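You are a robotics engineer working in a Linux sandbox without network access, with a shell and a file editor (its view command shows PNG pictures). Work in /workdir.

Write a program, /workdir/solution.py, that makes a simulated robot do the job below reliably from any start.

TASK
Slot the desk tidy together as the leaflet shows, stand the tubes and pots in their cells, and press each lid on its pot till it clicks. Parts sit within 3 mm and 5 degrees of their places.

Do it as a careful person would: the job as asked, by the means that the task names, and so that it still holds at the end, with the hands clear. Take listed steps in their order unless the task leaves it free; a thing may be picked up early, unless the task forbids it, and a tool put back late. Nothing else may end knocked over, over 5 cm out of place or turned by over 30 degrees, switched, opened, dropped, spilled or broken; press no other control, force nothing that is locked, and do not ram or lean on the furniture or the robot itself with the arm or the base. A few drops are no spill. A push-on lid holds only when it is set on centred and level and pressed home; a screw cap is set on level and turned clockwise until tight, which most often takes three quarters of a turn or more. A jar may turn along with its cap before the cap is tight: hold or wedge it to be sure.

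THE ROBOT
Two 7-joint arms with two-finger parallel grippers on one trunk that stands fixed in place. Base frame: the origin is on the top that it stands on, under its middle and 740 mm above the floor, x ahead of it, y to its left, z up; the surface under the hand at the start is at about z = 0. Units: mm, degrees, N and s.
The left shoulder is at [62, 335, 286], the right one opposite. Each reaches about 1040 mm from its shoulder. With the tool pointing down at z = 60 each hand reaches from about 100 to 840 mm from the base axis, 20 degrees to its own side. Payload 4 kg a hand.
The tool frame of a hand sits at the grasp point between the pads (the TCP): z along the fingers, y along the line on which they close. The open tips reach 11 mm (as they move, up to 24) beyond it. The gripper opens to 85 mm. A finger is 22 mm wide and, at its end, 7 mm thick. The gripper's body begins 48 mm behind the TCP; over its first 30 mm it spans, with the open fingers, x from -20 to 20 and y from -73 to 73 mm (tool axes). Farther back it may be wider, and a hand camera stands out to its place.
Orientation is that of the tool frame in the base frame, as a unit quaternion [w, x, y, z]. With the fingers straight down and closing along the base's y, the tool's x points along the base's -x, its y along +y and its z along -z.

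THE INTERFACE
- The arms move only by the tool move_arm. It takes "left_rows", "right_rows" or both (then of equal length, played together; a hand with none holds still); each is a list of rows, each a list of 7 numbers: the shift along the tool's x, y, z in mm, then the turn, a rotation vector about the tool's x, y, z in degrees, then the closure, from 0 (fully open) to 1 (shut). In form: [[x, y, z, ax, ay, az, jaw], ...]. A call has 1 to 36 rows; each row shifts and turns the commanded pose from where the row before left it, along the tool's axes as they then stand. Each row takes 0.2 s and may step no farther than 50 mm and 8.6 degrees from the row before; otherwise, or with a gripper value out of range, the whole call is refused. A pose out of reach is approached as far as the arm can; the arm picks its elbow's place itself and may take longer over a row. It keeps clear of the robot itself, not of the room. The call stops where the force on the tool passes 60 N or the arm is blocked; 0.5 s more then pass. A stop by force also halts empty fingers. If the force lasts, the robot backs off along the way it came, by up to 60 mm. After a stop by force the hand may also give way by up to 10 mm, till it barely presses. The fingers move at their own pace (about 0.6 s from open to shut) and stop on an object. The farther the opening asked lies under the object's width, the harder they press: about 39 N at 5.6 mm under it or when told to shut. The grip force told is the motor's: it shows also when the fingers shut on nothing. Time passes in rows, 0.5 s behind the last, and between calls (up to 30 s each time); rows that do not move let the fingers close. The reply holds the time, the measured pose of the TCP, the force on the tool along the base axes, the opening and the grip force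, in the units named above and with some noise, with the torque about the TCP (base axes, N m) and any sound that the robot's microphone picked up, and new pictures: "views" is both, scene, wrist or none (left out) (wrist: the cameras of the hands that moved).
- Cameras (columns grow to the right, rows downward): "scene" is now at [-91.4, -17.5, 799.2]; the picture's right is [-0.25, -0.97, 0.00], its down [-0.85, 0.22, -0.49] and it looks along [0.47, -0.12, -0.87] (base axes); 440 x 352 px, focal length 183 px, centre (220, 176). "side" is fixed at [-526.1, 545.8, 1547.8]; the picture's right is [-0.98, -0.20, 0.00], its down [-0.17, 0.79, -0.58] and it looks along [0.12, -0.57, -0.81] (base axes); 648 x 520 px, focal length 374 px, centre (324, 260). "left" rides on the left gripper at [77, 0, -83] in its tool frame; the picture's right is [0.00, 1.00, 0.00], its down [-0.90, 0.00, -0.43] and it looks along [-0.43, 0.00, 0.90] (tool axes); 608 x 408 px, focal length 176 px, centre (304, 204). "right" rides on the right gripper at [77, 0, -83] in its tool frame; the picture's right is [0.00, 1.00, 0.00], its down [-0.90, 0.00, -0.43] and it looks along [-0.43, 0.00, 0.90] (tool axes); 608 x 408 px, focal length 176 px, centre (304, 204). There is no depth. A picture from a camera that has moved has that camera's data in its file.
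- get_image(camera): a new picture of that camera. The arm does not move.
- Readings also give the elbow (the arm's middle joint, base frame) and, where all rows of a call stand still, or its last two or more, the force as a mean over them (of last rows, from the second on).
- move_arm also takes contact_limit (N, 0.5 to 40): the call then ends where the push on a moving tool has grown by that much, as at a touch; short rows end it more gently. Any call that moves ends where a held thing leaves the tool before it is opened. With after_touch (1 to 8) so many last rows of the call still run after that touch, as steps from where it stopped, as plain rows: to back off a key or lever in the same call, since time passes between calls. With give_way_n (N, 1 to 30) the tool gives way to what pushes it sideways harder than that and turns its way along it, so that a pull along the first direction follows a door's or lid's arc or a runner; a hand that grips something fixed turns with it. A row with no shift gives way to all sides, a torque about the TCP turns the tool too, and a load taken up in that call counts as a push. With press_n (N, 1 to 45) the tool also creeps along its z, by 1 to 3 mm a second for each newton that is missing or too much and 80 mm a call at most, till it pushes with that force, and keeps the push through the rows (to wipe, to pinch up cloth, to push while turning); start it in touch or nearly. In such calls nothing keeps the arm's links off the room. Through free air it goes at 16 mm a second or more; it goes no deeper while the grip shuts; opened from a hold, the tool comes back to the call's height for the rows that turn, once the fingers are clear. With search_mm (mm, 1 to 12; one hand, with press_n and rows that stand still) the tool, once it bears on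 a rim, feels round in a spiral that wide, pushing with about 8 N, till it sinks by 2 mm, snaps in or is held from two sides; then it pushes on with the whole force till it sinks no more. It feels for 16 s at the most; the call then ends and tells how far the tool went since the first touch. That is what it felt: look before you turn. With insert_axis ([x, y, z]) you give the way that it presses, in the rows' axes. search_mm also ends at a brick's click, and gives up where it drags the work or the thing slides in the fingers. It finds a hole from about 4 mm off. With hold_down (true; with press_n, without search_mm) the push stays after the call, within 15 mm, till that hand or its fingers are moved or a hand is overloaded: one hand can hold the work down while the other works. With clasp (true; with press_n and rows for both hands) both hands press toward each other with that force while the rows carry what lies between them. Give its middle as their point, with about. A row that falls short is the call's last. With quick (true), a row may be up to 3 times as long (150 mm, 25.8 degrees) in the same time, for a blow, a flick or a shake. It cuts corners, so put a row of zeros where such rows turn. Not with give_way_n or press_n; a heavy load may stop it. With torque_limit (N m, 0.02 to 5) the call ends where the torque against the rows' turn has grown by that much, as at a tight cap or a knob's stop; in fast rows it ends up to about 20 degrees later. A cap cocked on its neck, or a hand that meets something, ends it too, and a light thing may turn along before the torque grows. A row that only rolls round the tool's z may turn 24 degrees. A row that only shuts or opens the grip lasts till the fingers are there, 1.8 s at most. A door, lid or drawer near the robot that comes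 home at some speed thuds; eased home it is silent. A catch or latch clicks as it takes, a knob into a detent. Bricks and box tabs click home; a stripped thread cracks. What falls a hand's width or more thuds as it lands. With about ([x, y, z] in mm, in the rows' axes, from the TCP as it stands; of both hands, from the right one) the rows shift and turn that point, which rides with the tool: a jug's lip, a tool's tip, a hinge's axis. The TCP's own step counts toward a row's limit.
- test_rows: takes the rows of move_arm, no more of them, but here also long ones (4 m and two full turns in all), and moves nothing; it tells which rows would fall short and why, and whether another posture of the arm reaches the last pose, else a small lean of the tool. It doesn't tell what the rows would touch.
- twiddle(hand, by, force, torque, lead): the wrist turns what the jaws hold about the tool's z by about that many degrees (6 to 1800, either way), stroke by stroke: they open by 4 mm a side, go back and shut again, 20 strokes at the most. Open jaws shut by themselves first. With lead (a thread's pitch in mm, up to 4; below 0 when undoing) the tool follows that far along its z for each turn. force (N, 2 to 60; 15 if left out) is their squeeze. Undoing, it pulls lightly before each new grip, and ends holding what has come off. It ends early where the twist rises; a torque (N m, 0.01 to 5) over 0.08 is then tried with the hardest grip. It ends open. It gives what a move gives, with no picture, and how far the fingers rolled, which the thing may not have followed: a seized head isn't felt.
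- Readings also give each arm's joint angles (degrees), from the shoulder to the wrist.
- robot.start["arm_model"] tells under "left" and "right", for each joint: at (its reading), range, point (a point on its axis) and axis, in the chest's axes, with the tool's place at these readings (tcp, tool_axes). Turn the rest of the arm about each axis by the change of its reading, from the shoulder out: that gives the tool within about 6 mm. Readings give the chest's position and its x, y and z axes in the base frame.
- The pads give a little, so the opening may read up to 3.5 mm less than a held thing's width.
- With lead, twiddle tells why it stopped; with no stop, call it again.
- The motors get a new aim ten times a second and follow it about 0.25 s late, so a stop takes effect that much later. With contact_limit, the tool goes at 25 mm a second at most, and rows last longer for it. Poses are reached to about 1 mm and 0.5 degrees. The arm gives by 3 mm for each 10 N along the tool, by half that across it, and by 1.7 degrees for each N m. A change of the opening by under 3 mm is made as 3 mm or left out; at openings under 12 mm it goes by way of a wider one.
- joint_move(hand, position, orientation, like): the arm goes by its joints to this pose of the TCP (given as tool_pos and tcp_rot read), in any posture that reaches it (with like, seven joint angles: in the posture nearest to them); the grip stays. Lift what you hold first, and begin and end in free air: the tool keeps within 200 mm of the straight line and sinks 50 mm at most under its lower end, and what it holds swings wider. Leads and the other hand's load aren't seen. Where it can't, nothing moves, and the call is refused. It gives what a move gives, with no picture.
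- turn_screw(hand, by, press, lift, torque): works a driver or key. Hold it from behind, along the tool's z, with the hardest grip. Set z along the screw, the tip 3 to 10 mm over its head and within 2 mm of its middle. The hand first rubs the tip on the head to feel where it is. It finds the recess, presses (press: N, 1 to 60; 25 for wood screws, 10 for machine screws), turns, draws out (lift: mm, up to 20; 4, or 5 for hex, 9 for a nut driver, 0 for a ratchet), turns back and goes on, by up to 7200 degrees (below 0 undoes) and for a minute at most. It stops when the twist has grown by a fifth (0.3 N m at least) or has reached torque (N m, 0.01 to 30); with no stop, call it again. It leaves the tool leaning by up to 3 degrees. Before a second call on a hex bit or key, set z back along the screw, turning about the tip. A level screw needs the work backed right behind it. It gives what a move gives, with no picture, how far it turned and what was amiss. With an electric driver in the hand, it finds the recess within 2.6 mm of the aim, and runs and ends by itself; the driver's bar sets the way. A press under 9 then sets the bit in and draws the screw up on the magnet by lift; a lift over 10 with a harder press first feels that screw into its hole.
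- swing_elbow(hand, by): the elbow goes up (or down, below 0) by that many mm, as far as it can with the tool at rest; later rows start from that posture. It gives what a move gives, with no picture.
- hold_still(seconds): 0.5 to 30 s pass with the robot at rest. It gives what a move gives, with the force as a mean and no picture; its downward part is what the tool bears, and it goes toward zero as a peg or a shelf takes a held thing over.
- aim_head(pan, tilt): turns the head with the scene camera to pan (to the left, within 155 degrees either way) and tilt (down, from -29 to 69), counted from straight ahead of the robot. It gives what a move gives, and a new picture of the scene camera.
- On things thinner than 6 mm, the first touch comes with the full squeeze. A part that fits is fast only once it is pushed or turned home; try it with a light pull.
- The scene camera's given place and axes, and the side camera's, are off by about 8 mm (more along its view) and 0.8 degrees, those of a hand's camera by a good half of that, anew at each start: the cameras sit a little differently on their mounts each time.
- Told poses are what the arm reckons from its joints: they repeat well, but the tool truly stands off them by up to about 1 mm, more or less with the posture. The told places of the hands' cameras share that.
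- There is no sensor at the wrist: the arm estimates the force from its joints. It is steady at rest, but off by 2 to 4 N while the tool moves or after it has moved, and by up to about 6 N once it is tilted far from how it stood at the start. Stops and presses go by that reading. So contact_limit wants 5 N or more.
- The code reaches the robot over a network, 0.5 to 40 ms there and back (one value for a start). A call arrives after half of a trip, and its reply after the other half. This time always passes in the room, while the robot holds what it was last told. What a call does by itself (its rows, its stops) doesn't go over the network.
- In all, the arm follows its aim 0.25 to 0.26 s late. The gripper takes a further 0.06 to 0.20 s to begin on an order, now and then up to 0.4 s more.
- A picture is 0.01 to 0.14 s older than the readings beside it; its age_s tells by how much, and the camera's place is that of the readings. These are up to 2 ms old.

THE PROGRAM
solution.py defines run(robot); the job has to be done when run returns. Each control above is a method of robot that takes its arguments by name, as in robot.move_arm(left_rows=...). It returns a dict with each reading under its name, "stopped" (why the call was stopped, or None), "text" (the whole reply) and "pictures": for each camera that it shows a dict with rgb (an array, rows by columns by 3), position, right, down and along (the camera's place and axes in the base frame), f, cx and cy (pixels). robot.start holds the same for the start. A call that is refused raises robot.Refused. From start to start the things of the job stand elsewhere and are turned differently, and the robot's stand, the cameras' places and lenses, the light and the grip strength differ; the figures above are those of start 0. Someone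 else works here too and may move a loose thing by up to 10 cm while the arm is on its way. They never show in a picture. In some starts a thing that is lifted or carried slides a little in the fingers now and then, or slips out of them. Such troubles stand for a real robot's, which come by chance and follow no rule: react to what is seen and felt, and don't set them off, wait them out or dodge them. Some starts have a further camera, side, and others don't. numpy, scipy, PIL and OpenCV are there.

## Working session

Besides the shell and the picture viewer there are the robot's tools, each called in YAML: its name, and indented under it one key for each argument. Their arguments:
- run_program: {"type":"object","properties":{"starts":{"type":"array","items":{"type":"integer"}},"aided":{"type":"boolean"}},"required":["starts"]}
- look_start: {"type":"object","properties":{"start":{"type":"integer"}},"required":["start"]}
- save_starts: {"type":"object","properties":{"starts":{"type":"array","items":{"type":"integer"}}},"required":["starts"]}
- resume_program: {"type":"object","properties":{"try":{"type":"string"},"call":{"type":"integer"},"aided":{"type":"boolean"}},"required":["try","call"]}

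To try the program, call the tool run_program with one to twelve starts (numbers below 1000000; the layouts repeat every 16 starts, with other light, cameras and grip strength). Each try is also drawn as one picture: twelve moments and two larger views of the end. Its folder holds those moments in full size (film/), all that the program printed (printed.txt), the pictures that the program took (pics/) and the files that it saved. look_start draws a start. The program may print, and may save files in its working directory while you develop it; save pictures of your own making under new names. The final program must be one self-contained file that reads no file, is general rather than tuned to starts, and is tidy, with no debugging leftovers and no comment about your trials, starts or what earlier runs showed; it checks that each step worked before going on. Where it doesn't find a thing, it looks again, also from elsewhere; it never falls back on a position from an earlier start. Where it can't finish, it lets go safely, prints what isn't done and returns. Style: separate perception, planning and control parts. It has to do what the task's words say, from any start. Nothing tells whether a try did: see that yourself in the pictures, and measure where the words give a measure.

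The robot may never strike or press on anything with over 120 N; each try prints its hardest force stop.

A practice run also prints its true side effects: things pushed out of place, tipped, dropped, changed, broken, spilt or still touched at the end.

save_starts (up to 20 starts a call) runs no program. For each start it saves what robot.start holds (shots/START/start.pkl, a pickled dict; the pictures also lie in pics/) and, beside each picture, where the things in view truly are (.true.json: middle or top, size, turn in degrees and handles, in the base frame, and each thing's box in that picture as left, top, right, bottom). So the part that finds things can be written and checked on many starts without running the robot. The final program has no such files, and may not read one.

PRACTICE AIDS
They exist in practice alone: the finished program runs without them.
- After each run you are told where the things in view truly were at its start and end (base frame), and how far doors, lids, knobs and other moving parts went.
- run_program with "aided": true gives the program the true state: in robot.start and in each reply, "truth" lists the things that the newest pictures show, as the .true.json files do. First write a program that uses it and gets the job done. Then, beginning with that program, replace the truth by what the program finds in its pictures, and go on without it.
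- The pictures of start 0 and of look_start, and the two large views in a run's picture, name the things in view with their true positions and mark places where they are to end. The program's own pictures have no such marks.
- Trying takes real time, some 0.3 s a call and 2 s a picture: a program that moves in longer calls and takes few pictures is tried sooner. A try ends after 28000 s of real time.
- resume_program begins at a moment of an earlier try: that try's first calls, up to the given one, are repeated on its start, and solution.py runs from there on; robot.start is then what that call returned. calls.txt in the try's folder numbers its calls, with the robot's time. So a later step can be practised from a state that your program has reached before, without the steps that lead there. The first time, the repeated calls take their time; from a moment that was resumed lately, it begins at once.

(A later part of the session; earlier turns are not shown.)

```bash
cd /workdir; wc -l dev/src/*; ls runs | tail -20; cat dev/build.sh dev/final.sh dev/rec.py dev/drops.py
```

```text
  146 dev/src/00_head.py
   29 dev/src/05_robot.py
  166 dev/src/10_kit.py
  240 dev/src/20_view.py
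   53 dev/src/22_search.py
   87 dev/src/25_base.py
   99 dev/src/26_parts.py
  180 dev/src/27_fallen.py
   56 dev/src/28_held.py
  337 dev/src/35_plan.py
  152 dev/src/40_arm.py
  512 dev/src/50_job.py
 2057 total
013_start33
013_start34
013_start35
013_start39
014_start40
014_start41
014_start42
014_start43
015_start44
015_start45
015_start46
015_start47
015_start48
015_start49
015_start50
015_start51
016_start52
016_start53
016_start54
016_start55
#!/bin/bash
cd /workdir; cat dev/src/*.py "$@" > solution.py; python3 -c "import ast;ast.parse(open('solution.py').read())" && wc -l solution.py
#!/bin/bash
cd /workdir; cat dev/src/*.py | grep -v '^ *note(' > solution.py; python3 -c "import ast;ast.parse(open('solution.py').read())" && wc -l solution.py; python3 -m pyflakes solution.py 2>/dev/null


# ---- development recorder ----
import pickle as _pk, sys as _sys, time as _tm
np.set_printoptions(precision=1,suppress=True,linewidth=200)
_S={'truth':[], 'n':0, 'time':0}
_LOGF=open('log.txt','w')
def log(*a):
    print(f"{_S['time']:.0f} v{_S['n']-1}",*a,file=_LOGF,flush=True)
_look=Arm.look
def _rec_look(self,*a,**k):
    v=_look(self,*a,**k)
    f=_sys._getframe(1); tags=[]
    while f and len(tags)<4: tags.append(f.f_code.co_name); f=f.f_back
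    _S['truth']=self.reply.get('truth') or []; _S['n']+=1; _S['time']=self.reply['time']
    with open('views.pkl','ab') as fh:
        _pk.dump(dict(tag='<'.join(tags),side=self.side,rgb=v.rgb.astype(np.uint8),f=v.focal,tool=(v.tool.pos,v.tool.rot),opening=v.opening,
                  mount=(self.mount.pos,self.mount.rot),time=self.reply['time'],truth=self.reply.get('truth')),fh)
    return v
Arm.look=_rec_look
def _extra(r): return [l[:170] for l in r['text'].split('\n') if l.strip() and not l.startswith(('left_','right_','time','chest','head','left joints','right joints','stopped','pictures'))]
def _short(s): return s and ('TOUCH' if 'changed by as much' in s else s[-90:])
_follow=Arm.follow
def _rec_follow(self,poses,**o):
    s=_follow(self,poses,**o); _S['time']=self.reply['time']
    e=_extra(self.reply) if 'views' not in o else [l for l in _extra(self.reply) if 'heard' in l]
    if (s and 'changed by as much' not in s) or e: log('   !',_short(s),e,self.pose.pos,self.joints.round())
    return s
Arm.follow=_rec_follow
_sw=Arm.swing_to
def _rec_sw(self,goal):
    j=self.joints; t=self.reply['time']; _sw(self,goal)
    if abs(self.joints[2])>12 or self.reply['stopped'] or self.reply['time']==t: log('   swing',j.round(),'->',self.joints.round(),self.pose.pos-goal.pos,round(self.reply['time']-t,1),self.reply['stopped'])
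Arm.swing_to=_rec_sw
_NAME={p:p.name.replace(' tube',' pen tube').replace(' pot',' little pot' if p in POTS else ' pot') for p in PARTS}
for _p in SLOPING: _NAME[_p]='sloping panel'
def _tr(name,near=None):
    T=[t for t in _S['truth'] if t['name']==name]
    if near is not None: T.sort(key=lambda t:np.linalg.norm(np.array(t['centre'])-near))
    return T[0] if T else None
def _mid(p): return np.array([0,0,36.5 if p in SLOPING else p.height/2])
def _err(p,pose):
    t=pose and _tr(_NAME[p],pose.apply(_mid(p)))
    return f"err{pose.local(t['centre'])-_mid(p)} tilt{t['tilt']}" if t else ''
def _berr(pose):
    t=_tr('grooved base')
    return f"berr{pose.local(t['centre'])[:2]} {wrap(t['yaw']-pose.yaw):.1f}" if t else ''
def _fit(f): return f"s{f.share():.2f} n{f.count()} fl{f.count(FLUTES)}"
def _arm(j): a=j.arm; return f"{a.pose.pos} F{a.force} op{a.opening} {_short(a.reply['stopped']) or ''}"
def _held(j):
    h=j.hold
    if not h: return ''
    d=h.taken@h.grasp.inverse(); sl=np.r_[d.apply(_mid(h.part))-_mid(h.part),turn_vector(d.rot)]
    return (f"SLIP{sl} " if np.abs(sl).max()>.01 else '')+'held '+_err(h.part,h.pose(j.arm.pose))
def note(tag,*a):
    if tag=='anyway':
        p,F,S,U,b=a; f=F[b]; o=[u for x,u in zip(F,U) if np.linalg.norm(x.pose.pos-f.pose.pos)>8]
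        log('  anyway',_fit(f),f'sc{S[b]:.2f} next{max(o,default=0):.2f}')
    elif tag=='searched':
        j,p,s,place=a; sc=j.scene
        log('  searched',p.name,f"{s.sureness:.2f}",s.pose.pos,round(s.pose.tilt),_err(p,s.pose))
        with open('scenes.pkl','ab') as fh:
            _pk.dump(dict(part=p.name,n=_S['n'],place=place,base=(sc.base.pos,sc.base.rot),racks=[(q.pos,q.rot) for q in sc.racks.values()],
              loose={k.name:(q.pos,q.rot) for k,q in sc.loose.items()},fitted=[k.name for k in sc.fitted],truth=[t for t in _S['truth'] if t['name']==_NAME[p]]),fh)
    elif tag in('handover','standing up'):
        q=a[1]; log('PINCH',a[0].name,q and (q.arm.side,round(q.cost),q.tool.pos,round(180-q.tool.tilt),round(q.width,1),q.then and q.then.grasp.pos))
    elif tag in('pinching','pinched'): log(' ',tag,_arm(a[0]),'off',a[0].arm.pose.pos-a[1].tool.pos)
    elif tag=='held out': log(' ',tag,_fit(a[2]),_err(a[1],a[2].pose),round(a[2].pose.tilt,1),'guess',_held(a[0]),a[0].arm.joints.round())
    elif tag=='offered': log(' ',tag,_err(a[1],a[2]),round(a[2].tilt,1),a[0].arm.joints.round())
    elif tag=='found' or (tag=='confirm' and len(a)==2): log(' ',tag,a[0].name,f"{a[1].sureness:.2f}",a[1].pose and a[1].pose.pos[:2],_err(a[0],a[1].pose))
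    elif tag=='confirm': log(' ',tag,_fit(a[1]),'own',_fit(a[2]),_err(a[0],a[2].pose))
    elif tag=='calibrated': d=CAMERA_MOUNT.inverse()@a[0]; log(tag,d.pos,turn_vector(d.rot),_fit(a[1]),a[1].pose.pos,_berr(a[1].pose))
    elif tag=='rack': log(tag,a[1].pose.pos,round(a[1].pose.yaw,1),_fit(a[1]))
    elif tag in('track','refound'): log(' ',tag,_fit(a[1]),'moved',a[0].scene.base.local(a[1].pose.pos)[:2],_berr(a[1].pose),_held(a[0]))
    elif tag=='plan': q=a[1]; log('PART',a[0].name,q.arm.side,round(q.cost),q.grasp.pos,round(math.degrees(math.acos(-q.grasp.rot[2,2]))),q.spin_from,q.spin_to)
    elif tag=='seated': log(' ',tag,a[1],round(a[2],1),_arm(a[0]),_held(a[0]))
    elif tag=='inspect':
        j,p,f,pose=a; t=_tr(_NAME[p],f.pose.apply(_mid(p))); b=_tr('grooved base')
        log(' ',tag,p.name,_fit(f),(pose.pos-p.home.pos)[:2],t and b and f"TRUE{level(*b['centre'][:2],0,b['yaw']).local(t['centre'])-p.home.apply(_mid(p))} tilt{t['tilt']}")
    elif tag=='lies': log(tag,_tr(_NAME[a[1]],a[0].arm.pose.pos*[1,1,0]),[t for t in _S['truth'] if t['tilt']>5])
    else: log(' ',tag,*[_arm(x) if isinstance(x,Scout) else x for x in a])
_run=run
def run(robot):
    try: _run(robot)
    finally: log('END'); print('time',_S['time'],'views',_S['n'])


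# ---- deliberate releases on the way ----
_carry=Job.carry_over
_D={}
def _drop_carry(self,target):
    part=self.hold.part
    if part not in _D and part in _D['which']:
        _D[part]=1; a=self.arm; rng=_D['rng']; h=self.carrying_height()
        R=route(a,self.tool_for(target).at_height(h),h)
        n=int(rng.choice([1,2,2,3,3,4,len(R)//2+1,len(R)-1]))
        rows=a._rows(R[:n+2])
        for r in rows[n:]:
            r[6]=1-(part.width+8)/85; r[3]+=rng.normal()*_D['spin']
            k=np.linalg.norm(r[3:6]); r[3:6]=[float(x*min(1,8.5/max(k,1e-6))) for x in r[3:6]]
        a.asked=part.width+8
        a.reply=a.robot.move_arm(**{a.side+'_rows':rows[:36]}); a.aim=a.pose
        log('EVENT drop',part.name,n,a.pose.pos)
        raise Dropped
    return _carry(self,target)
Job.carry_over=_drop_carry
_run2=run
def run(robot):
    seed=int(abs(robot.start['left_tool_pos'][0])*10+abs(robot.start['right_tool_pos'][1])*70)
    _D.update(rng=np.random.default_rng(seed),which=SLOPING+SLOTTED,spin=2.0)
    del PARTS[7:]
    Job.park_=Job.park; _insp=Job.inspect
    Job.inspect=lambda self,p: _insp(self,p) if p in self.scene.fitted else None
    _run2(robot)
```

```bash
cd /workdir; cat dev/src/50_job.py
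```

```text
class Stuck(Exception):
    """The job can't be finished."""


class Dropped(Exception):
    """The held part has left the fingers."""


SURE = 0.28
CENTRED = 1.3


class Scout:
    """Moves the hands' cameras about and keeps the scene up to date."""

    def __init__(self, robot):
        self.arms = [Arm(robot, "right"), Arm(robot, "left")]
        self.scene = Scene()
        self.first_places = {}
        self.strayed = set()

    @property
    def hold(self):
        return self.arm.hold

    def park(self):
        self.go(survey_poses(self.arm)[1])

    def use(self, arm):
        if arm is not self.arm:
            self.park()
            self.arm = arm

    def use_for(self, place):
        """Takes the arm that is well placed to look at a place."""
        def cost(arm):
            return abs(np.linalg.norm((arm.shoulder - place)[:2]) - 430.0) - 120.0 * (arm is self.arm)

        self.use(min(self.arms, key=cost))

    def go(self, goal, height=LOOKING_HEIGHT):
        stopped = self.arm.travel(goal, height)
        self.check_hold()
        if stopped:
            raise Stuck(f"the {self.arm.side} arm didn't get through ({stopped})")

    def check_hold(self):
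        if self.hold and self.arm.opening < self.hold.opening - 2.2:
            raise Dropped

    def views_from(self, poses):
        views = []
        for pose in poses:
            self.go(pose)
            views.append(self.arm.look())
        return views

    def overview(self, place, distance):
        """Views of a place from three sides, from high up."""
        self.arm.asked = FULL_OPENING
        return self.views_from(overview_poses(self.arm, place, distance))

    def look_round(self, place):
        """Views of a place from all round."""
        self.use_for(place)
        self.arm.asked = FULL_OPENING
        return self.views_from(ring_poses(self.arm, place, obstacles(None, self.scene, self.arms)))

    def survey(self):
        """Finds the base, sets each hand's camera true on it, and finds the parts."""
        self.arms[1].swing_to(survey_poses(self.arms[1])[1])
        self.arms[0].swing_to(survey_poses(self.arms[0])[0][0])
        views, close_views = [], []
        for arm in self.arms:
            self.use(arm)
            own = self.views_from(survey_poses(arm)[0])
            close_views += self.set_camera_true(own)
            for view in own:
                view.remount(arm.mount)
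            views += own
        for rack in RACKS:
            self.locate_rack(rack, views, close_views)
        for part in TUBES + POTS + LIDS:
            sighting = find_round(views, part, Area(*TABLE), self.scene)
            note('found', part, sighting)
            if sighting.sureness > SURE:
                self.scene.loose[part] = sighting.pose

    def set_camera_true(self, views):
        for _ in range(3):
            base = max((find_bare_base(view) for view in views), key=Fit.count)
            if base.share() > 0.6 and base.count() > 150:
                close_views = self.views_from(calibration_poses(self.arm, base.pose))
                mount, fit = calibrate(close_views, base.pose)
                note('calibrated', mount, fit)
                if fit.share() > 0.7 and front_redness(close_views, fit.pose) > 0.1:
                    self.arm.mount, self.scene.base = mount, fit.pose
                    return close_views
            views = self.overview(np.array([250.0, 0.0, 0.0]), 420.0)
        raise Stuck("the base was not found")

    def locate_rack(self, rack, views, close_views):
        for _ in range(2):
            fit = find_rack(views, close_views, rack, self.scene.base)
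            note('rack', rack, fit)
            if fit.count(FLUTES) > 60 and fit.share() > 0.3:
                self.scene.racks[rack] = fit.pose
                self.scene.loose.update({panel: self.scene.seat(panel) for panel in rack.panels})
                return
            views, close_views = self.overview(np.array([380.0, 50.0, 0.0]), 380.0), []
        raise Stuck(f"the {rack.name} was not found")

    def spot(self, part, views, place, reach):
        """The likeliest pose that the views show for a missing part."""
        scene = self.scene
        if isinstance(part, Panel):
            return find_any_way(views, part, scene, place, reach, [scene.seat(part), scene.base @ part.home])
        standing = find_round(views, part, Area(*TABLE), scene)
        return standing if standing.sureness > 2 * SURE else max(standing, find_any_way(views, part, scene, place, reach),
                                                                 key=lambda sighting: sighting.sureness)

    def search_for(self, part, last=None):
        """Looks for a part round the place where it last was, and then all over the table."""
        scene = self.scene
        scene.loose.pop(part, None)
        scene.fitted.pop(part, None)
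        places = [np.array([x, y, 0.0]) for x in (220.0, 440.0) for y in (-300.0, -60.0, 180.0)]
        if last is not None:
            places = [last * [1, 1, 0], *sorted(places, key=lambda place: np.linalg.norm(place - last))]
        for place in places:
            for _ in range(2):
                views = self.look_round(place)
                sighting = self.spot(part, views, place, 150.0)
                note('searched', self, part, sighting, place)
                middle = sighting.pose.apply(part.middle) * [1, 1, 0]
                if sighting.sureness < SURE / 2 or np.linalg.norm(middle - place) < 60.0:
                    break
                place = middle
            if sighting.sureness > SURE:
                pose = sighting.pose
                if not isinstance(part, Panel) and pose.tilt < UPRIGHT:
                    pose = level(*pose.pos[:2], pose.pos[2] if pose.pos[2] > 5.0 else 0.0)
                scene.loose[part] = pose
                self.strayed.add(part)
                return
        raise Stuck(f"the {part.name} was not found")

    def sight(self, part, views, sure=SURE):
        """Where the views show a loose part, about where it was; None if it isn't there."""
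        scene = self.scene
        if not isinstance(part, Panel):
            sighting = sight_round(views, part, scene.loose[part], scene.solids(but=[part]))
            if sighting.sureness <= sure:
                sighting = find_round(views[-1:], part, around(scene.loose[part].pos, 130.0), scene)
            note('confirm', part, sighting)
            return sighting.pose if sighting.sureness > sure else None
        if part in self.strayed:
            return scene.loose[part]
        rack = next(rack for rack in RACKS if part in rack.panels)
        fit = fit_rack(views, rack, scene.racks[rack], [panel for panel in rack.panels if panel in scene.loose])
        seat = fit.pose @ rack.seat(part) if fit.share() > 0.4 else scene.loose[part]
        own = fit_standing_panel(views, part, seat)
        note('confirm', part, fit, own)
        return seat if own.share() > 0.25 else None

    def track(self, trifle=0.0):
        """Looks how the held part sits in the fingers, and where the tidy is; a shift under `trifle` is ignored."""
        view = self.arm.look()
        self.check_hold()
        scene, blockers = self.scene, []
        if self.hold:
            self.hold.update(view)
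            blockers = [self.hold.solid(view.tool)]
        fit = fit_tidy([view], scene, scene.base, blockers)
        note('track', self, fit)
        if fit.share() < 0.45:
            fit = find_tidy([view], scene, blockers)
            note('refound', self, fit)
        if fit.share() >= 0.45 and fit.count() > 25 and apart(fit.pose, scene.base) >= trifle:
            scene.base = fit_tidy([view], scene, fit.pose, blockers, (2, 2), grid_only=True).pose
        return view

    def inspect(self, part):
        """Looks straight down on a fitted part.  Returns its pose in the base's frame; None if it isn't at its place."""
        scene = self.scene
        self.go(overhead(self.arm, (scene.base @ part.home).apply(part.height * UP)))
        views = [self.track()]
        guess, blockers = scene.base @ part.home, scene.solids(but=[part])
        if isinstance(part, Panel):
            fit = fit_standing_panel(views, part, guess, blockers)
        else:
            fit = fit_round(views, part, guess, blockers, (6, 3, 2))
        pose = scene.base.inverse() @ fit.pose
        note('inspect', self, part, fit, pose)
        return pose if fit.share() > 0.4 else None


class Handler(Scout):
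    """Takes parts into a hand, however they stand or lie, and sets them down."""

    def reach(self, goal, way_out):
        """Brings the open fingers to the goal, the last bit against the way out.  Returns whether nothing was in the way."""
        above = goal.shifted(28.0 * way_out)
        self.go(above, min(LOOKING_HEIGHT, above.pos[2]) if apart(self.arm.aim, above) < 15.0 else LOOKING_HEIGHT)
        self.arm.settle(above, 0.4)
        return not self.arm.guide(above, straight(above, goal, 5.0), contact_limit=8.0)

    def withdraw(self, opening, way_out=UP):
        """Opens the fingers and draws back."""
        arm = self.arm
        arm.hold = None
        arm.grip(opening)
        arm.move(arm.aim.shifted(25.0 * way_out), 8.0)
        arm.move(arm.aim.at_height(max(arm.aim.pos[2], LOOKING_HEIGHT + 20.0)))

    def grip_top(self, part, pose):
        """Shuts the fingers on the top of a part.  Returns whether they hold it."""
        arm = self.arm
        arm.grip(gripping_opening(part))
        note('grip', self)
        if abs(arm.opening - part.width) < 2.5:
            taken = between_pads(part, pose.inverse() @ arm.pose)
            arm.hold = Hold(part, arm.opening, taken, taken)
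        return bool(arm.hold)

    def take_as_planned(self, part, plan):
        """Grips a part by its top, after a look whether it is still there.  Returns whether that worked."""
        scene, planned_at = self.scene, self.scene.loose[part]
        self.use(plan.arm)
        arm = self.arm
        arm.asked = approach_opening(part)
        self.go((spun(planned_at, plan.spin_from) @ plan.grasp).at_height(max(LOOKING_HEIGHT, planned_at.pos[2] + 150.0)))
        views = [arm.look()]
        seen = self.sight(part, views)
        if not seen:
            self.search_for(part, planned_at.pos)
            return False
        scene.loose[part] = seen
        if apart(seen, planned_at) > 8.0:
            return False
        pose, way_out = spun(seen, plan.spin_from), seen.rot[:, 2]
        clear = self.reach(pose @ plan.grasp, way_out)
        views = [*views[:isinstance(part, Panel)], arm.look()]
        still = self.sight(part, views, SURE / 2)
        if clear and still and apart(still, seen) < 4.0 and self.grip_top(part, pose):
            del scene.loose[part]
            if isinstance(part, Panel):
                arm.hold.reference = arm.look()
            arm.move(arm.aim.shifted(15.0 * way_out), 5.0)
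            return True
        note('missed', self, clear)
        self.withdraw(approach_opening(part), way_out)
        if part in self.strayed:
            self.search_for(part, seen.pos)
        return False

    def pinch(self, part, pinch):
        """Grips a fallen part across its width and lifts it a little.  Returns whether that worked."""
        self.use(pinch.arm)
        arm, way_out = self.arm, -pinch.tool.rot[:, 2]
        arm.asked = min(FULL_OPENING, pinch.width + 11.0)
        self.reach(pinch.tool, way_out)
        note('pinching', self, pinch)
        if np.linalg.norm(arm.pose.pos - pinch.tool.pos) < 3.5:
            arm.grip(pinch.width - 9.0)
            note('pinched', self, pinch)
            if abs(arm.opening - pinch.width) < 6.0:
                grasp = self.scene.loose.pop(part).inverse() @ arm.pose
                arm.hold = Hold(part, arm.opening, grasp, grasp)
                arm.move(arm.aim.shifted(15.0 * UP), 5.0)
                return True
        self.withdraw(min(FULL_OPENING, pinch.width + 11.0), way_out)
        self.search_for(part, pinch.tool.pos)
        return False

    def hand_over(self, panel, pinch):
        """Picks up a lying panel and passes it to the other hand.  Returns whether that hand holds it."""
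        if not self.pinch(panel, pinch):
            return False
        giver, plan = self.arm, pinch.then
        self.go(pinch.goal @ giver.hold.grasp, pinch.goal.pos[2])
        views = [giver.look()]
        fit = fit_any_way(views, panel, giver.hold.pose(giver.pose), reaches=(8, 5, 3, 2, 1.5))
        note('held out', self, panel, fit)
        self.check_hold()
        self.arm = taker = plan.arm
        taker.asked = approach_opening(panel) + 10.0
        way_out = fit.pose.rot[:, 2]
        self.go((fit.pose @ plan.grasp).shifted(70.0 * way_out))
        views.append(taker.look())
        pose = fit_any_way(views, panel, fit.pose, reaches=(3, 2, 1.5)).pose
        note('offered', self, panel, pose)
        taker.move((pose @ plan.grasp).shifted(28.0 * way_out))
        if self.reach(pose @ plan.grasp, way_out) and self.grip_top(panel, pose):
            self.arm = giver
            self.withdraw(pinch.width + 12.0, -2.0 * giver.pose.rot[:, 2])
            self.use(taker)
            self.check_hold()
            taker.hold.reference = taker.look()
            return True
        note('missed', self)
        self.withdraw(approach_opening(panel) + 10.0, 2.0 * way_out)
        self.use(giver)
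        self.set_down(self.lying_place(panel))
        self.search_for(panel, giver.pose.pos)
        return False

    def lying_place(self, panel):
        """Where a panel that is held by its edges was picked up."""
        return self.picked_from

    def set_down(self, pose):
        """Brings the held part to a pose on the table or on a tray, and lets it go there."""
        arm, opening = self.arm, self.hold.opening + 9.0
        goal = pose @ self.hold.grasp
        self.go(goal.shifted(20.0 * UP), self.carrying_height())
        arm.move(goal.shifted(-6.0 * UP), 3.0, contact_limit=6.0)
        note('set down', self, goal.pos)
        self.withdraw(min(opening, FULL_OPENING), -arm.pose.rot[:, 2])

    def carrying_height(self):
        return TALLEST + 15.0 + np.linalg.norm(self.hold.grasp.pos)

    def take(self, part):
        """Gets the part into a hand, held by its top.  Returns the plan for it."""
        scene = self.scene
        for _ in range(7):
            if part not in scene.loose:
                self.search_for(part)
            pose = scene.loose[part]
            plan = plan_taking(part, scene, self.arms, self.arm)
            if plan:
                note('plan', part, plan)
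                self.first_places.setdefault(part, pose)
                if self.take_as_planned(part, plan):
                    return plan
            elif isinstance(part, Panel):
                pinch = plan_handover(part, scene, self.arms)
                note('handover', part, pinch)
                if not pinch:
                    break
                self.picked_from = pose
                if self.hand_over(part, pinch):
                    return pinch.then
            else:
                place = self.first_places.get(part, pose).pos * [1, 1, 0]
                pinch = plan_standing_up(part, place, scene, self.arms)
                note('standing up', part, pinch)
                if not pinch:
                    break
                if self.pinch(part, pinch):
                    self.set_down(pinch.goal)
                    self.search_for(part, place)
        raise Stuck(f"the {part.name} could not be taken")


class Job(Handler):
    """Fits the parts in the leaflet's order."""

    def tool_for(self, pose):
        """The tool's pose that brings the held part to a pose in the base's frame."""
        return self.scene.base @ pose @ self.hold.grasp

    def misplacement(self, target):
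        """How far the held part is off the target: a shift in the base's axes, and the tilt."""
        pose = self.scene.base.inverse() @ self.hold.pose(self.arm.pose)
        return pose.pos - target.pos, pose.tilt

    def carry_over(self, target):
        """Carries the held part to above its place, and looks there how things stand."""
        height = self.carrying_height()
        for _ in range(3):
            goal = self.tool_for(target).at_height(height)
            self.go(goal, height)
            self.track()
            if apart(self.tool_for(target), goal) < 15.0:
                break

    def hover(self, pose):
        """Brings the held part exactly to a pose in the base's frame, after a last look.  Returns the tool's pose."""
        for _ in range(3):
            self.carry_over(pose)
            self.arm.move(self.tool_for(pose.shifted(UP)))
            before = self.scene.base
            self.track(trifle=5.0)
            if self.scene.base is before:
                break
        goal = self.tool_for(pose)
        self.arm.move(goal)
        self.arm.settle(goal, 0.3)
        self.check_hold()
        return goal

    def seated(self, target):
        """Whether the held part has gone all the way down, and a panel level too."""
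        part = self.hold.part
        self.hold.update(self.arm.look())
        self.check_hold()
        shift, tilt = self.misplacement(target)
        note('seated', self, shift, tilt)
        if isinstance(part, Panel):
            return shift[2] < (4.0 if part in self.strayed else 2.2) and tilt < 2.0
        return shift[2] < 15.0

    def slot_sloping(self, panel, target):
        for aside, beyond in ((0.0, 0.0), (0.0, 2.0), (1.5, 2.0), (-1.5, 2.0), (3.0, 4.0), (-3.0, 4.0)):
            dip, rest = tilt_in(panel, self.hold, aside, beyond)
            start = self.hover(dip[0])
            trim = start.inverse() @ self.arm.aim
            if not self.arm.follow([self.tool_for(pose) @ trim for pose in dip[1:]], contact_limit=6.0):
                self.arm.follow([self.tool_for(pose) @ trim for pose in rest], contact_limit=8.0)
                if self.seated(target):
                    return True
            note('retry', self)
            self.arm.move(self.arm.aim.shifted(14.0 * UP), 4.0)
        return False

    def lower_in(self, part, target):
        for aside in ((0, 0), (0, 0), (0, 1), (0, -1), (1, 0), (-1, 0), (0, 2), (0, -2)):
            pose = target @ level(*(1.5 if isinstance(part, Panel) else 4.0) * np.array(aside), 0.0)
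            start = self.hover(pose.shifted(entry_height(part) * UP))
            self.arm.guide(start, straight(start, self.tool_for(pose.shifted(-5.0 * UP)), 4.0), contact_limit=8.0)
            if self.seated(target):
                return True
            self.arm.move(self.arm.aim.at_height(start.pos[2]), 8.0)
        return False

    def press_on(self, lid, target):
        for _ in range(2):
            pose = Pose(self.scene.fitted[lid.pot].pos + (lid.pot.height - PLUG) * UP, target.rot)
            start = self.hover(pose.shifted(entry_height(lid) * UP))
            self.arm.guide(start, straight(start, self.tool_for(pose.shifted(-3.0 * UP)), 2.0), contact_limit=8.0)
            self.check_hold()
            note('touch', self, self.misplacement(pose))
            for options in ({}, {"search_mm": 5.0}):
                clicked = self.arm.press(28.0, **options)
                note('press', self, self.misplacement(pose))
                if clicked:
                    return True
            self.arm.move(self.arm.aim.at_height(start.pos[2]), 4.0)
        return False

    def let_go(self, part):
        """Lets a fitted part go.  Returns where the tool stood, in the base's frame."""
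        self.arm.hold = None
        self.arm.grip(release_opening(part))
        stood = self.scene.base.inverse() @ self.arm.pose
        self.withdraw(release_opening(part))
        return stood

    def centre(self, part, stood):
        """Shifts a cup, or a pot by its lid's knob, to the middle of its cell.  Returns whether it is there.

        It is gripped again just where the tool stood when it was let go, so only the shift need be exact."""
        for tries_left in range(3, -1, -1):
            pose = self.inspect(part)
            if not pose:
                return False
            self.scene.fitted[part] = pose
            if apart(pose, part.home) < CENTRED or not tries_left:
                return True
            arm, tool = self.arm, self.scene.base @ stood
            self.reach(tool, UP)
            arm.settle(tool, 0.3)
            arm.grip(gripping_opening(part))
            shift = self.scene.base.rot @ (part.home.pos - pose.pos)
            arm.follow([arm.aim.shifted(2.0 * UP), *[arm.aim.shifted(2.0 * UP + shift)] * 2, arm.aim.shifted(shift)])
            note('shifted', self, shift)
            stood = self.let_go(part)

    def install(self, part):
        """Takes a part and fits it, or looks where it has got to instead."""
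        plan = self.take(part)
        target = spun(part.home, plan.spin_to)
        fitting = self.slot_sloping if part in SLOPING else self.press_on if part in LIDS else self.lower_in
        if fitting(part, target):
            stood = self.let_go(part)
            self.scene.fitted[part] = part.home
            if self.inspect(part) if isinstance(part, Panel) else self.centre(part, stood):
                return
        else:
            self.set_down(self.first_places[part])
        self.search_for(part, self.arm.pose.pos)

    def do(self):
        self.survey()
        for part in PARTS:
            for _ in range(4):
                try:
                    self.install(part)
                except Dropped:
                    note('DROPPED', self)
                    self.arm.hold = None
                    self.search_for(part, self.arm.pose.pos)
                if part in self.scene.fitted:
                    break
            else:
                raise Stuck(f"the {part.name} would not go in")
        for part in TUBES + LIDS:
            self.inspect(part)
        self.park()


def run(robot):
    job = Job(robot)
    try:
        job.do()
    except Stuck as trouble:
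        print("Not finished:", trouble)
```

```bash
cd /workdir; cat dev/src/00_head.py dev/src/05_robot.py dev/src/10_kit.py
```

```text
"""Assembles the desk tidy: panels into the base, tubes and pots into their cells, lids on the pots.

Units are mm, degrees and N.  A hand's heading is the compass direction in which its camera looks
when the fingers point down.  The base's own axes are u (across the grooves) and v (along them,
away from the red edge).
"""
import contextlib
import itertools
import math
from dataclasses import dataclass, field, replace
from functools import lru_cache, partial

import cv2
import numpy as np
from scipy.ndimage import gaussian_filter1d
from scipy.optimize import least_squares
from scipy.spatial import ConvexHull
from scipy.spatial.transform import Rotation

# ======================================================================================
# Geometry
# ======================================================================================

DOWN = np.diag([-1.0, 1.0, -1.0])
UP = np.array([0.0, 0.0, 1.0])


def wrap(angle):
    return (angle + 180.0) % 360.0 - 180.0


def turn(vector):
    return Rotation.from_rotvec(vector, degrees=True).as_matrix()


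def turn_vector(matrix):
    return Rotation.from_matrix(matrix).as_rotvec(degrees=True)


def about_z(angle):
    c, s = math.cos(math.radians(angle)), math.sin(math.radians(angle))
    return np.array([[c, -s, 0.0], [s, c, 0.0], [0.0, 0.0, 1.0]])


def bearing(vector):
    return math.degrees(math.atan2(vector[1], vector[0]))


def unit(vectors):
    return vectors / np.maximum(np.linalg.norm(vectors, axis=-1, keepdims=True), 1e-9)


@dataclass
class Pose:
    """A rigid frame: its origin and its axes (columns)."""
    pos: np.ndarray
    rot: np.ndarray

    def __post_init__(self):
        self.pos = np.array(self.pos, float)

    def __matmul__(self, other):
        return Pose(self.apply(other.pos), self.rot @ other.rot)

    def apply(self, points):
        return np.asarray(points, float) @ self.rot.T + self.pos

    def local(self, points):
        return (np.asarray(points, float) - self.pos) @ self.rot

    def inverse(self):
        return Pose(-self.pos @ self.rot, self.rot.T)

    def shifted(self, by):
        return Pose(self.pos + by, self.rot)

    def at_height(self, z):
        return Pose([self.pos[0], self.pos[1], z], self.rot)

    def nudged(self, six):
        """The frame after a shift and a turn in its own axes."""
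        return self @ Pose(six[:3], turn(six[3:]))

    @property
    def yaw(self):
        return bearing(self.rot[:, 0])

    @property
    def tilt(self):
        return math.degrees(math.acos(np.clip(self.rot[2, 2], -1.0, 1.0)))

    @property
    def heading(self):
        return bearing(self.rot[:, 1]) - 90.0


def level(x, y, z, yaw=0.0):
    return Pose([x, y, z], about_z(yaw))


def spun(pose, angle):
    return pose @ level(0.0, 0.0, 0.0, angle)


def pointing_down(pos, heading, lean=0.0):
    """A tool pose with the fingers down, leaning toward the heading by so many degrees."""
    return Pose(pos, about_z(heading) @ turn([0.0, -lean, 0.0]) @ DOWN)


class Solid:
    """The convex hull of some points."""

    def __init__(self, points):
        planes = np.unique(ConvexHull(points).equations.round(4), axis=0)
        self.normals, self.offsets = planes[:, :3], planes[:, 3]

    def entry(self, eye, points, margin=0.0):
        """At what share of the way to each point a ray from the eye meets the solid, grown by the margin."""
        outside = self.normals @ eye + self.offsets - margin
        closing = (eye - points) @ self.normals.T
        crossing = outside / np.where(np.abs(closing) < 1e-9, 1e-9, closing)
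        enter = np.where(closing > -1e-9, crossing, 0.0).max(-1)
        return np.where(enter < np.where(closing > -1e-9, np.inf, crossing).min(-1), enter, np.inf)

    def hides(self, eye, points, margin=0.0):
        return self.entry(eye, points, margin) < 1.0


def circle(radius, z, count=24):
    angle = np.arange(count) * 2 * np.pi / count
    return np.stack([radius * np.cos(angle), radius * np.sin(angle), np.full(count, float(z))], -1)


def cylinder(radius, low, high, count=32):
    return np.r_[circle(radius, low, count), circle(radius, high, count)]


def block(half, top):
    return np.array(list(itertools.product((-half[0], half[0]), (-half[1], half[1]), (0.0, top))))


def apart(first, second):
    """How far two poses are apart as seen from above."""
    return float(np.linalg.norm(first.pos[:2] - second.pos[:2]))


# ======================================================================================
# The hand, in the tool's frame
# ======================================================================================

FULL_OPENING = 85.0
CAMERA_MOUNT = Pose([77.0, 0.0, -82.6], np.array([[0.0, 1.0, 0.0], [-0.9026, 0.0, -0.4305],
                                                  [-0.4305, 0.0, 0.9026]]).T)
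CAMERA_AND_WRIST = np.array([[[30, -25, -125], [97, 25, -72]], [[-48, -48, -360], [48, 48, -200]]], float)


def tip_reach(opening):
    """How far the finger tips stand beyond the TCP."""
    return float(np.interp(opening, [0, 20, 45, 55, 70, 85], [24.3, 24.2, 22.0, 20.2, 16.5, 11.0]))


@lru_cache(maxsize=64)
def gripper_boxes(opening):
    """The gripper as boxes, each given by two opposite corners."""
    tip, gap = tip_reach(opening), opening / 2
    boxes = [[[-20, -42, -100], [20, 42, -48]], [[-38, -38, -200], [38, 38, -90]], [[-56, -18, -125], [-30, 18, -77]]]
    spans = [(11, gap, gap + 7.5, tip - 7, tip), (11, gap, gap + 12.5, tip - 42, tip - 7),
             (14, gap, gap + 33, tip - 54, tip - 42)]
    inner, outer = np.linspace(gap, 5, 5), np.linspace(gap + 33, 63 + 0.12 * opening, 5)
    z = np.linspace(tip - 54, -90, 5)
    spans += [(19.5, inner[i], outer[i], z[i], z[i - 1]) for i in range(1, 5)]
    boxes += [[[-x, side * y0, z0], [x, side * y1, z1]] for x, y0, y1, z0, z1 in spans for side in (-1, 1)]
    return np.array(boxes, float)


# ======================================================================================
# The kit, as the leaflet shows it
# ======================================================================================

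PITCH = 56.0
BOARD = 4.0
NOTCH = 4.6
FLUTE = 7.6
BASE_HALF = (100.0, 75.5)
BASE_TOP = 15.0
FRONT_STRIPE = 72.0
GROOVE_FLOOR = 7.0
GROOVE_HALF = (3.3, 68.5)
GROOVES = (-1.5 * PITCH, -0.5 * PITCH, 0.5 * PITCH, 1.5 * PITCH)
RACK_PITCH = 34.0
RACK_TOP = 14.0
RACK_FLOOR = 6.0
LEAFLET_FOOT, LEAFLET_SLOPE, LEAFLET_ENDS = 75.0, 1.3, (-230, 600)
CUP_RADIUS = 22.0
CUP_BORE = 18.5
LID_DISC = 11.0
KNOB_RADIUS = 7.1
PLUG = 6.0
COLOURS = {"purple": (280.0, 48.0), "teal": (179.0, 22.0), "blue": (216.0, 17.0),
           "yellow": (52.0, 15.0), "orange": (25.0, 11.0), "red": (3.0, 12.0)}


@dataclass(eq=False)
class Part:
    """A part's frame lies in the middle of its underside; `home` is that frame in the base's.

    Each kind gives the `corners` of its hull, points `filling` its coloured body and the `outline` of its top."""
    name: str
    home: Pose
    height: float

    @property
    def middle(self):
        return self.height / 2 * UP


@dataclass(eq=False)
class Panel(Part):
    """Its x is across the board, its y along it and uphill; `height` is that of its middle.

    The corrugation that shows in its top edge runs along x = `zigzag`.  A notch is given by its y
    and the heights between which it runs; `shade` is how much browner than wood its faces are."""
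    half_length: float
    slope: float
    zigzag: float
    notches: list
    shade: tuple
    width = BOARD

    def top(self, y):
        return self.height + self.slope * y

    def corners(self):
        return np.array([[x, y, z] for x in (-BOARD / 2, BOARD / 2) for y in (-self.half_length, self.half_length)
                         for z in (0.0, self.top(y))])

    def border(self, grown=0.0):
        """The corners of its middle plane, in order round it."""
        ends = self.half_length + grown
        return np.array([[0.0, -ends, -grown], [0.0, -ends, self.top(-ends) + grown],
                         [0.0, ends, self.top(ends) + grown], [0.0, ends, -grown]])

    def filling(self):
        front_low, front_high, back_high, back_low = self.border(-4.0)
        return np.linspace(np.linspace(front_low, front_high, 3), np.linspace(back_low, back_high, 3), 7).reshape(-1, 3)

    def outline(self):
        return np.array([[x, y, self.top(y)] for x in (-BOARD / 2, BOARD / 2)
                         for y in np.linspace(-self.half_length, self.half_length, round(self.half_length / 2.5))])


@dataclass(eq=False)
class Cup(Part):
    """A tube or a pot; its colour is a hue and how far the light may shift that."""
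    colour: tuple
    width = 2 * CUP_RADIUS

    def corners(self):
        return np.r_[circle(CUP_RADIUS, 0.0, 12), circle(CUP_RADIUS, self.height, 12)]

    def filling(self):
        return np.concatenate([circle(CUP_RADIUS - 3.0, z, 6) for z in np.linspace(3.0, self.height - 5.0, 4)])

    def outline(self):
        return circle(CUP_RADIUS, self.height, 32)


@dataclass(eq=False)
class Lid(Part):
    colour: tuple
    pot: Cup
    width = 2 * KNOB_RADIUS

    def corners(self):
        return np.r_[circle(CUP_RADIUS, PLUG, 12), circle(CUP_RADIUS, LID_DISC, 12), circle(KNOB_RADIUS, self.height, 6)]

    def filling(self):
        return np.concatenate([circle(radius, (PLUG + LID_DISC) / 2, 10) for radius in (15.0, CUP_RADIUS - 1.5)])

    def outline(self):
        return np.r_[circle(CUP_RADIUS, LID_DISC), circle(KNOB_RADIUS, self.height, 8)]


SLOPING = [Panel(f"sloping panel {number}", level(u, 0.0, GROOVE_FLOOR), 56.0, 68.0, 0.25, -0.7,
                 [(-PITCH, 25.0, 38.0), (0.0, 32.0, 52.0), (PITCH, 39.0, 66.0)], (0.07, 0.8))
           for number, u in enumerate(GROOVES, 1)]
SLOTTED = [Panel(f"{name} slotted panel", level(0.0, row * PITCH, BASE_TOP, 90.0), height, 96.0, 0.0, 0.6,
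                 [(u, 0.0, height / 2) for u in GROOVES], (-0.75, -0.15))
           for name, row, height in (("tall", 1, 62.0), ("medium", 0, 48.0), ("low", -1, 34.0))]
TUBES = [Cup(f"{name} tube", level(column * PITCH, PITCH / 2, BASE_TOP), height, COLOURS[name])
         for name, column, height in (("purple", 1, 88.0), ("teal", 0, 100.0), ("blue", -1, 112.0))]
POTS = [Cup(f"{name} pot", level(column * PITCH, -PITCH / 2, BASE_TOP), 62.0, COLOURS[name])
        for name, column in (("red", -1), ("orange", 0), ("yellow", 1))]
LIDS = [Lid(f"{pot.name} lid", pot.home.shifted((pot.height - PLUG) * UP), 26.0, pot.colour, pot) for pot in POTS]
PARTS = SLOPING + SLOTTED + TUBES + POTS + LIDS


@dataclass(eq=False)
class Rack:
    """A tray with a row of panels along its x."""
    name: str
    half: tuple
    panels: list

    def seat(self, panel):
        return level(RACK_PITCH * (self.panels.index(panel) - (len(self.panels) - 1) / 2), 0.0, RACK_FLOOR)


RACKS = [Rack("rack of sloping panels", (63.3, 76.6), SLOPING), Rack("rack of slotted panels", (46.0, 104.6), SLOTTED[::-1])]


@dataclass
class Scene:
    """What is known of the table: loose parts have a pose on it, fitted ones a pose in the base's frame."""
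    base: Pose = None
    racks: dict = field(default_factory=dict)
    loose: dict = field(default_factory=dict)
    fitted: dict = field(default_factory=dict)

    def poses(self, but=()):
        poses = {**self.loose, **{part: self.base @ pose for part, pose in self.fitted.items()}}
        return {part: pose for part, pose in poses.items() if part not in but}

    def seat(self, panel):
        """Where a panel stands in its rack."""
        return next(pose @ rack.seat(panel) for rack, pose in self.racks.items() if panel in rack.panels)

    def leaflets(self):
        """The corners of the wedge that the leaflets take up, leaning back behind the slotted panels."""
        return self.racks[RACKS[1]].apply([[LEAFLET_FOOT + back, y, z] for y in LEAFLET_ENDS
                                           for back, z in ((-12.0, 0.0), (200.0, 0.0), (190.0, 200.0 * LEAFLET_SLOPE))])

    def trays(self):
        """The corners of the base and of the racks."""
        return [self.base.apply(block(BASE_HALF, BASE_TOP)),
                *(pose.apply(block(rack.half, BASE_TOP)) for rack, pose in self.racks.items())]

    def solids(self, but=()):
        return [Solid(pose.apply(part.corners())) for part, pose in self.poses(but).items()]
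```

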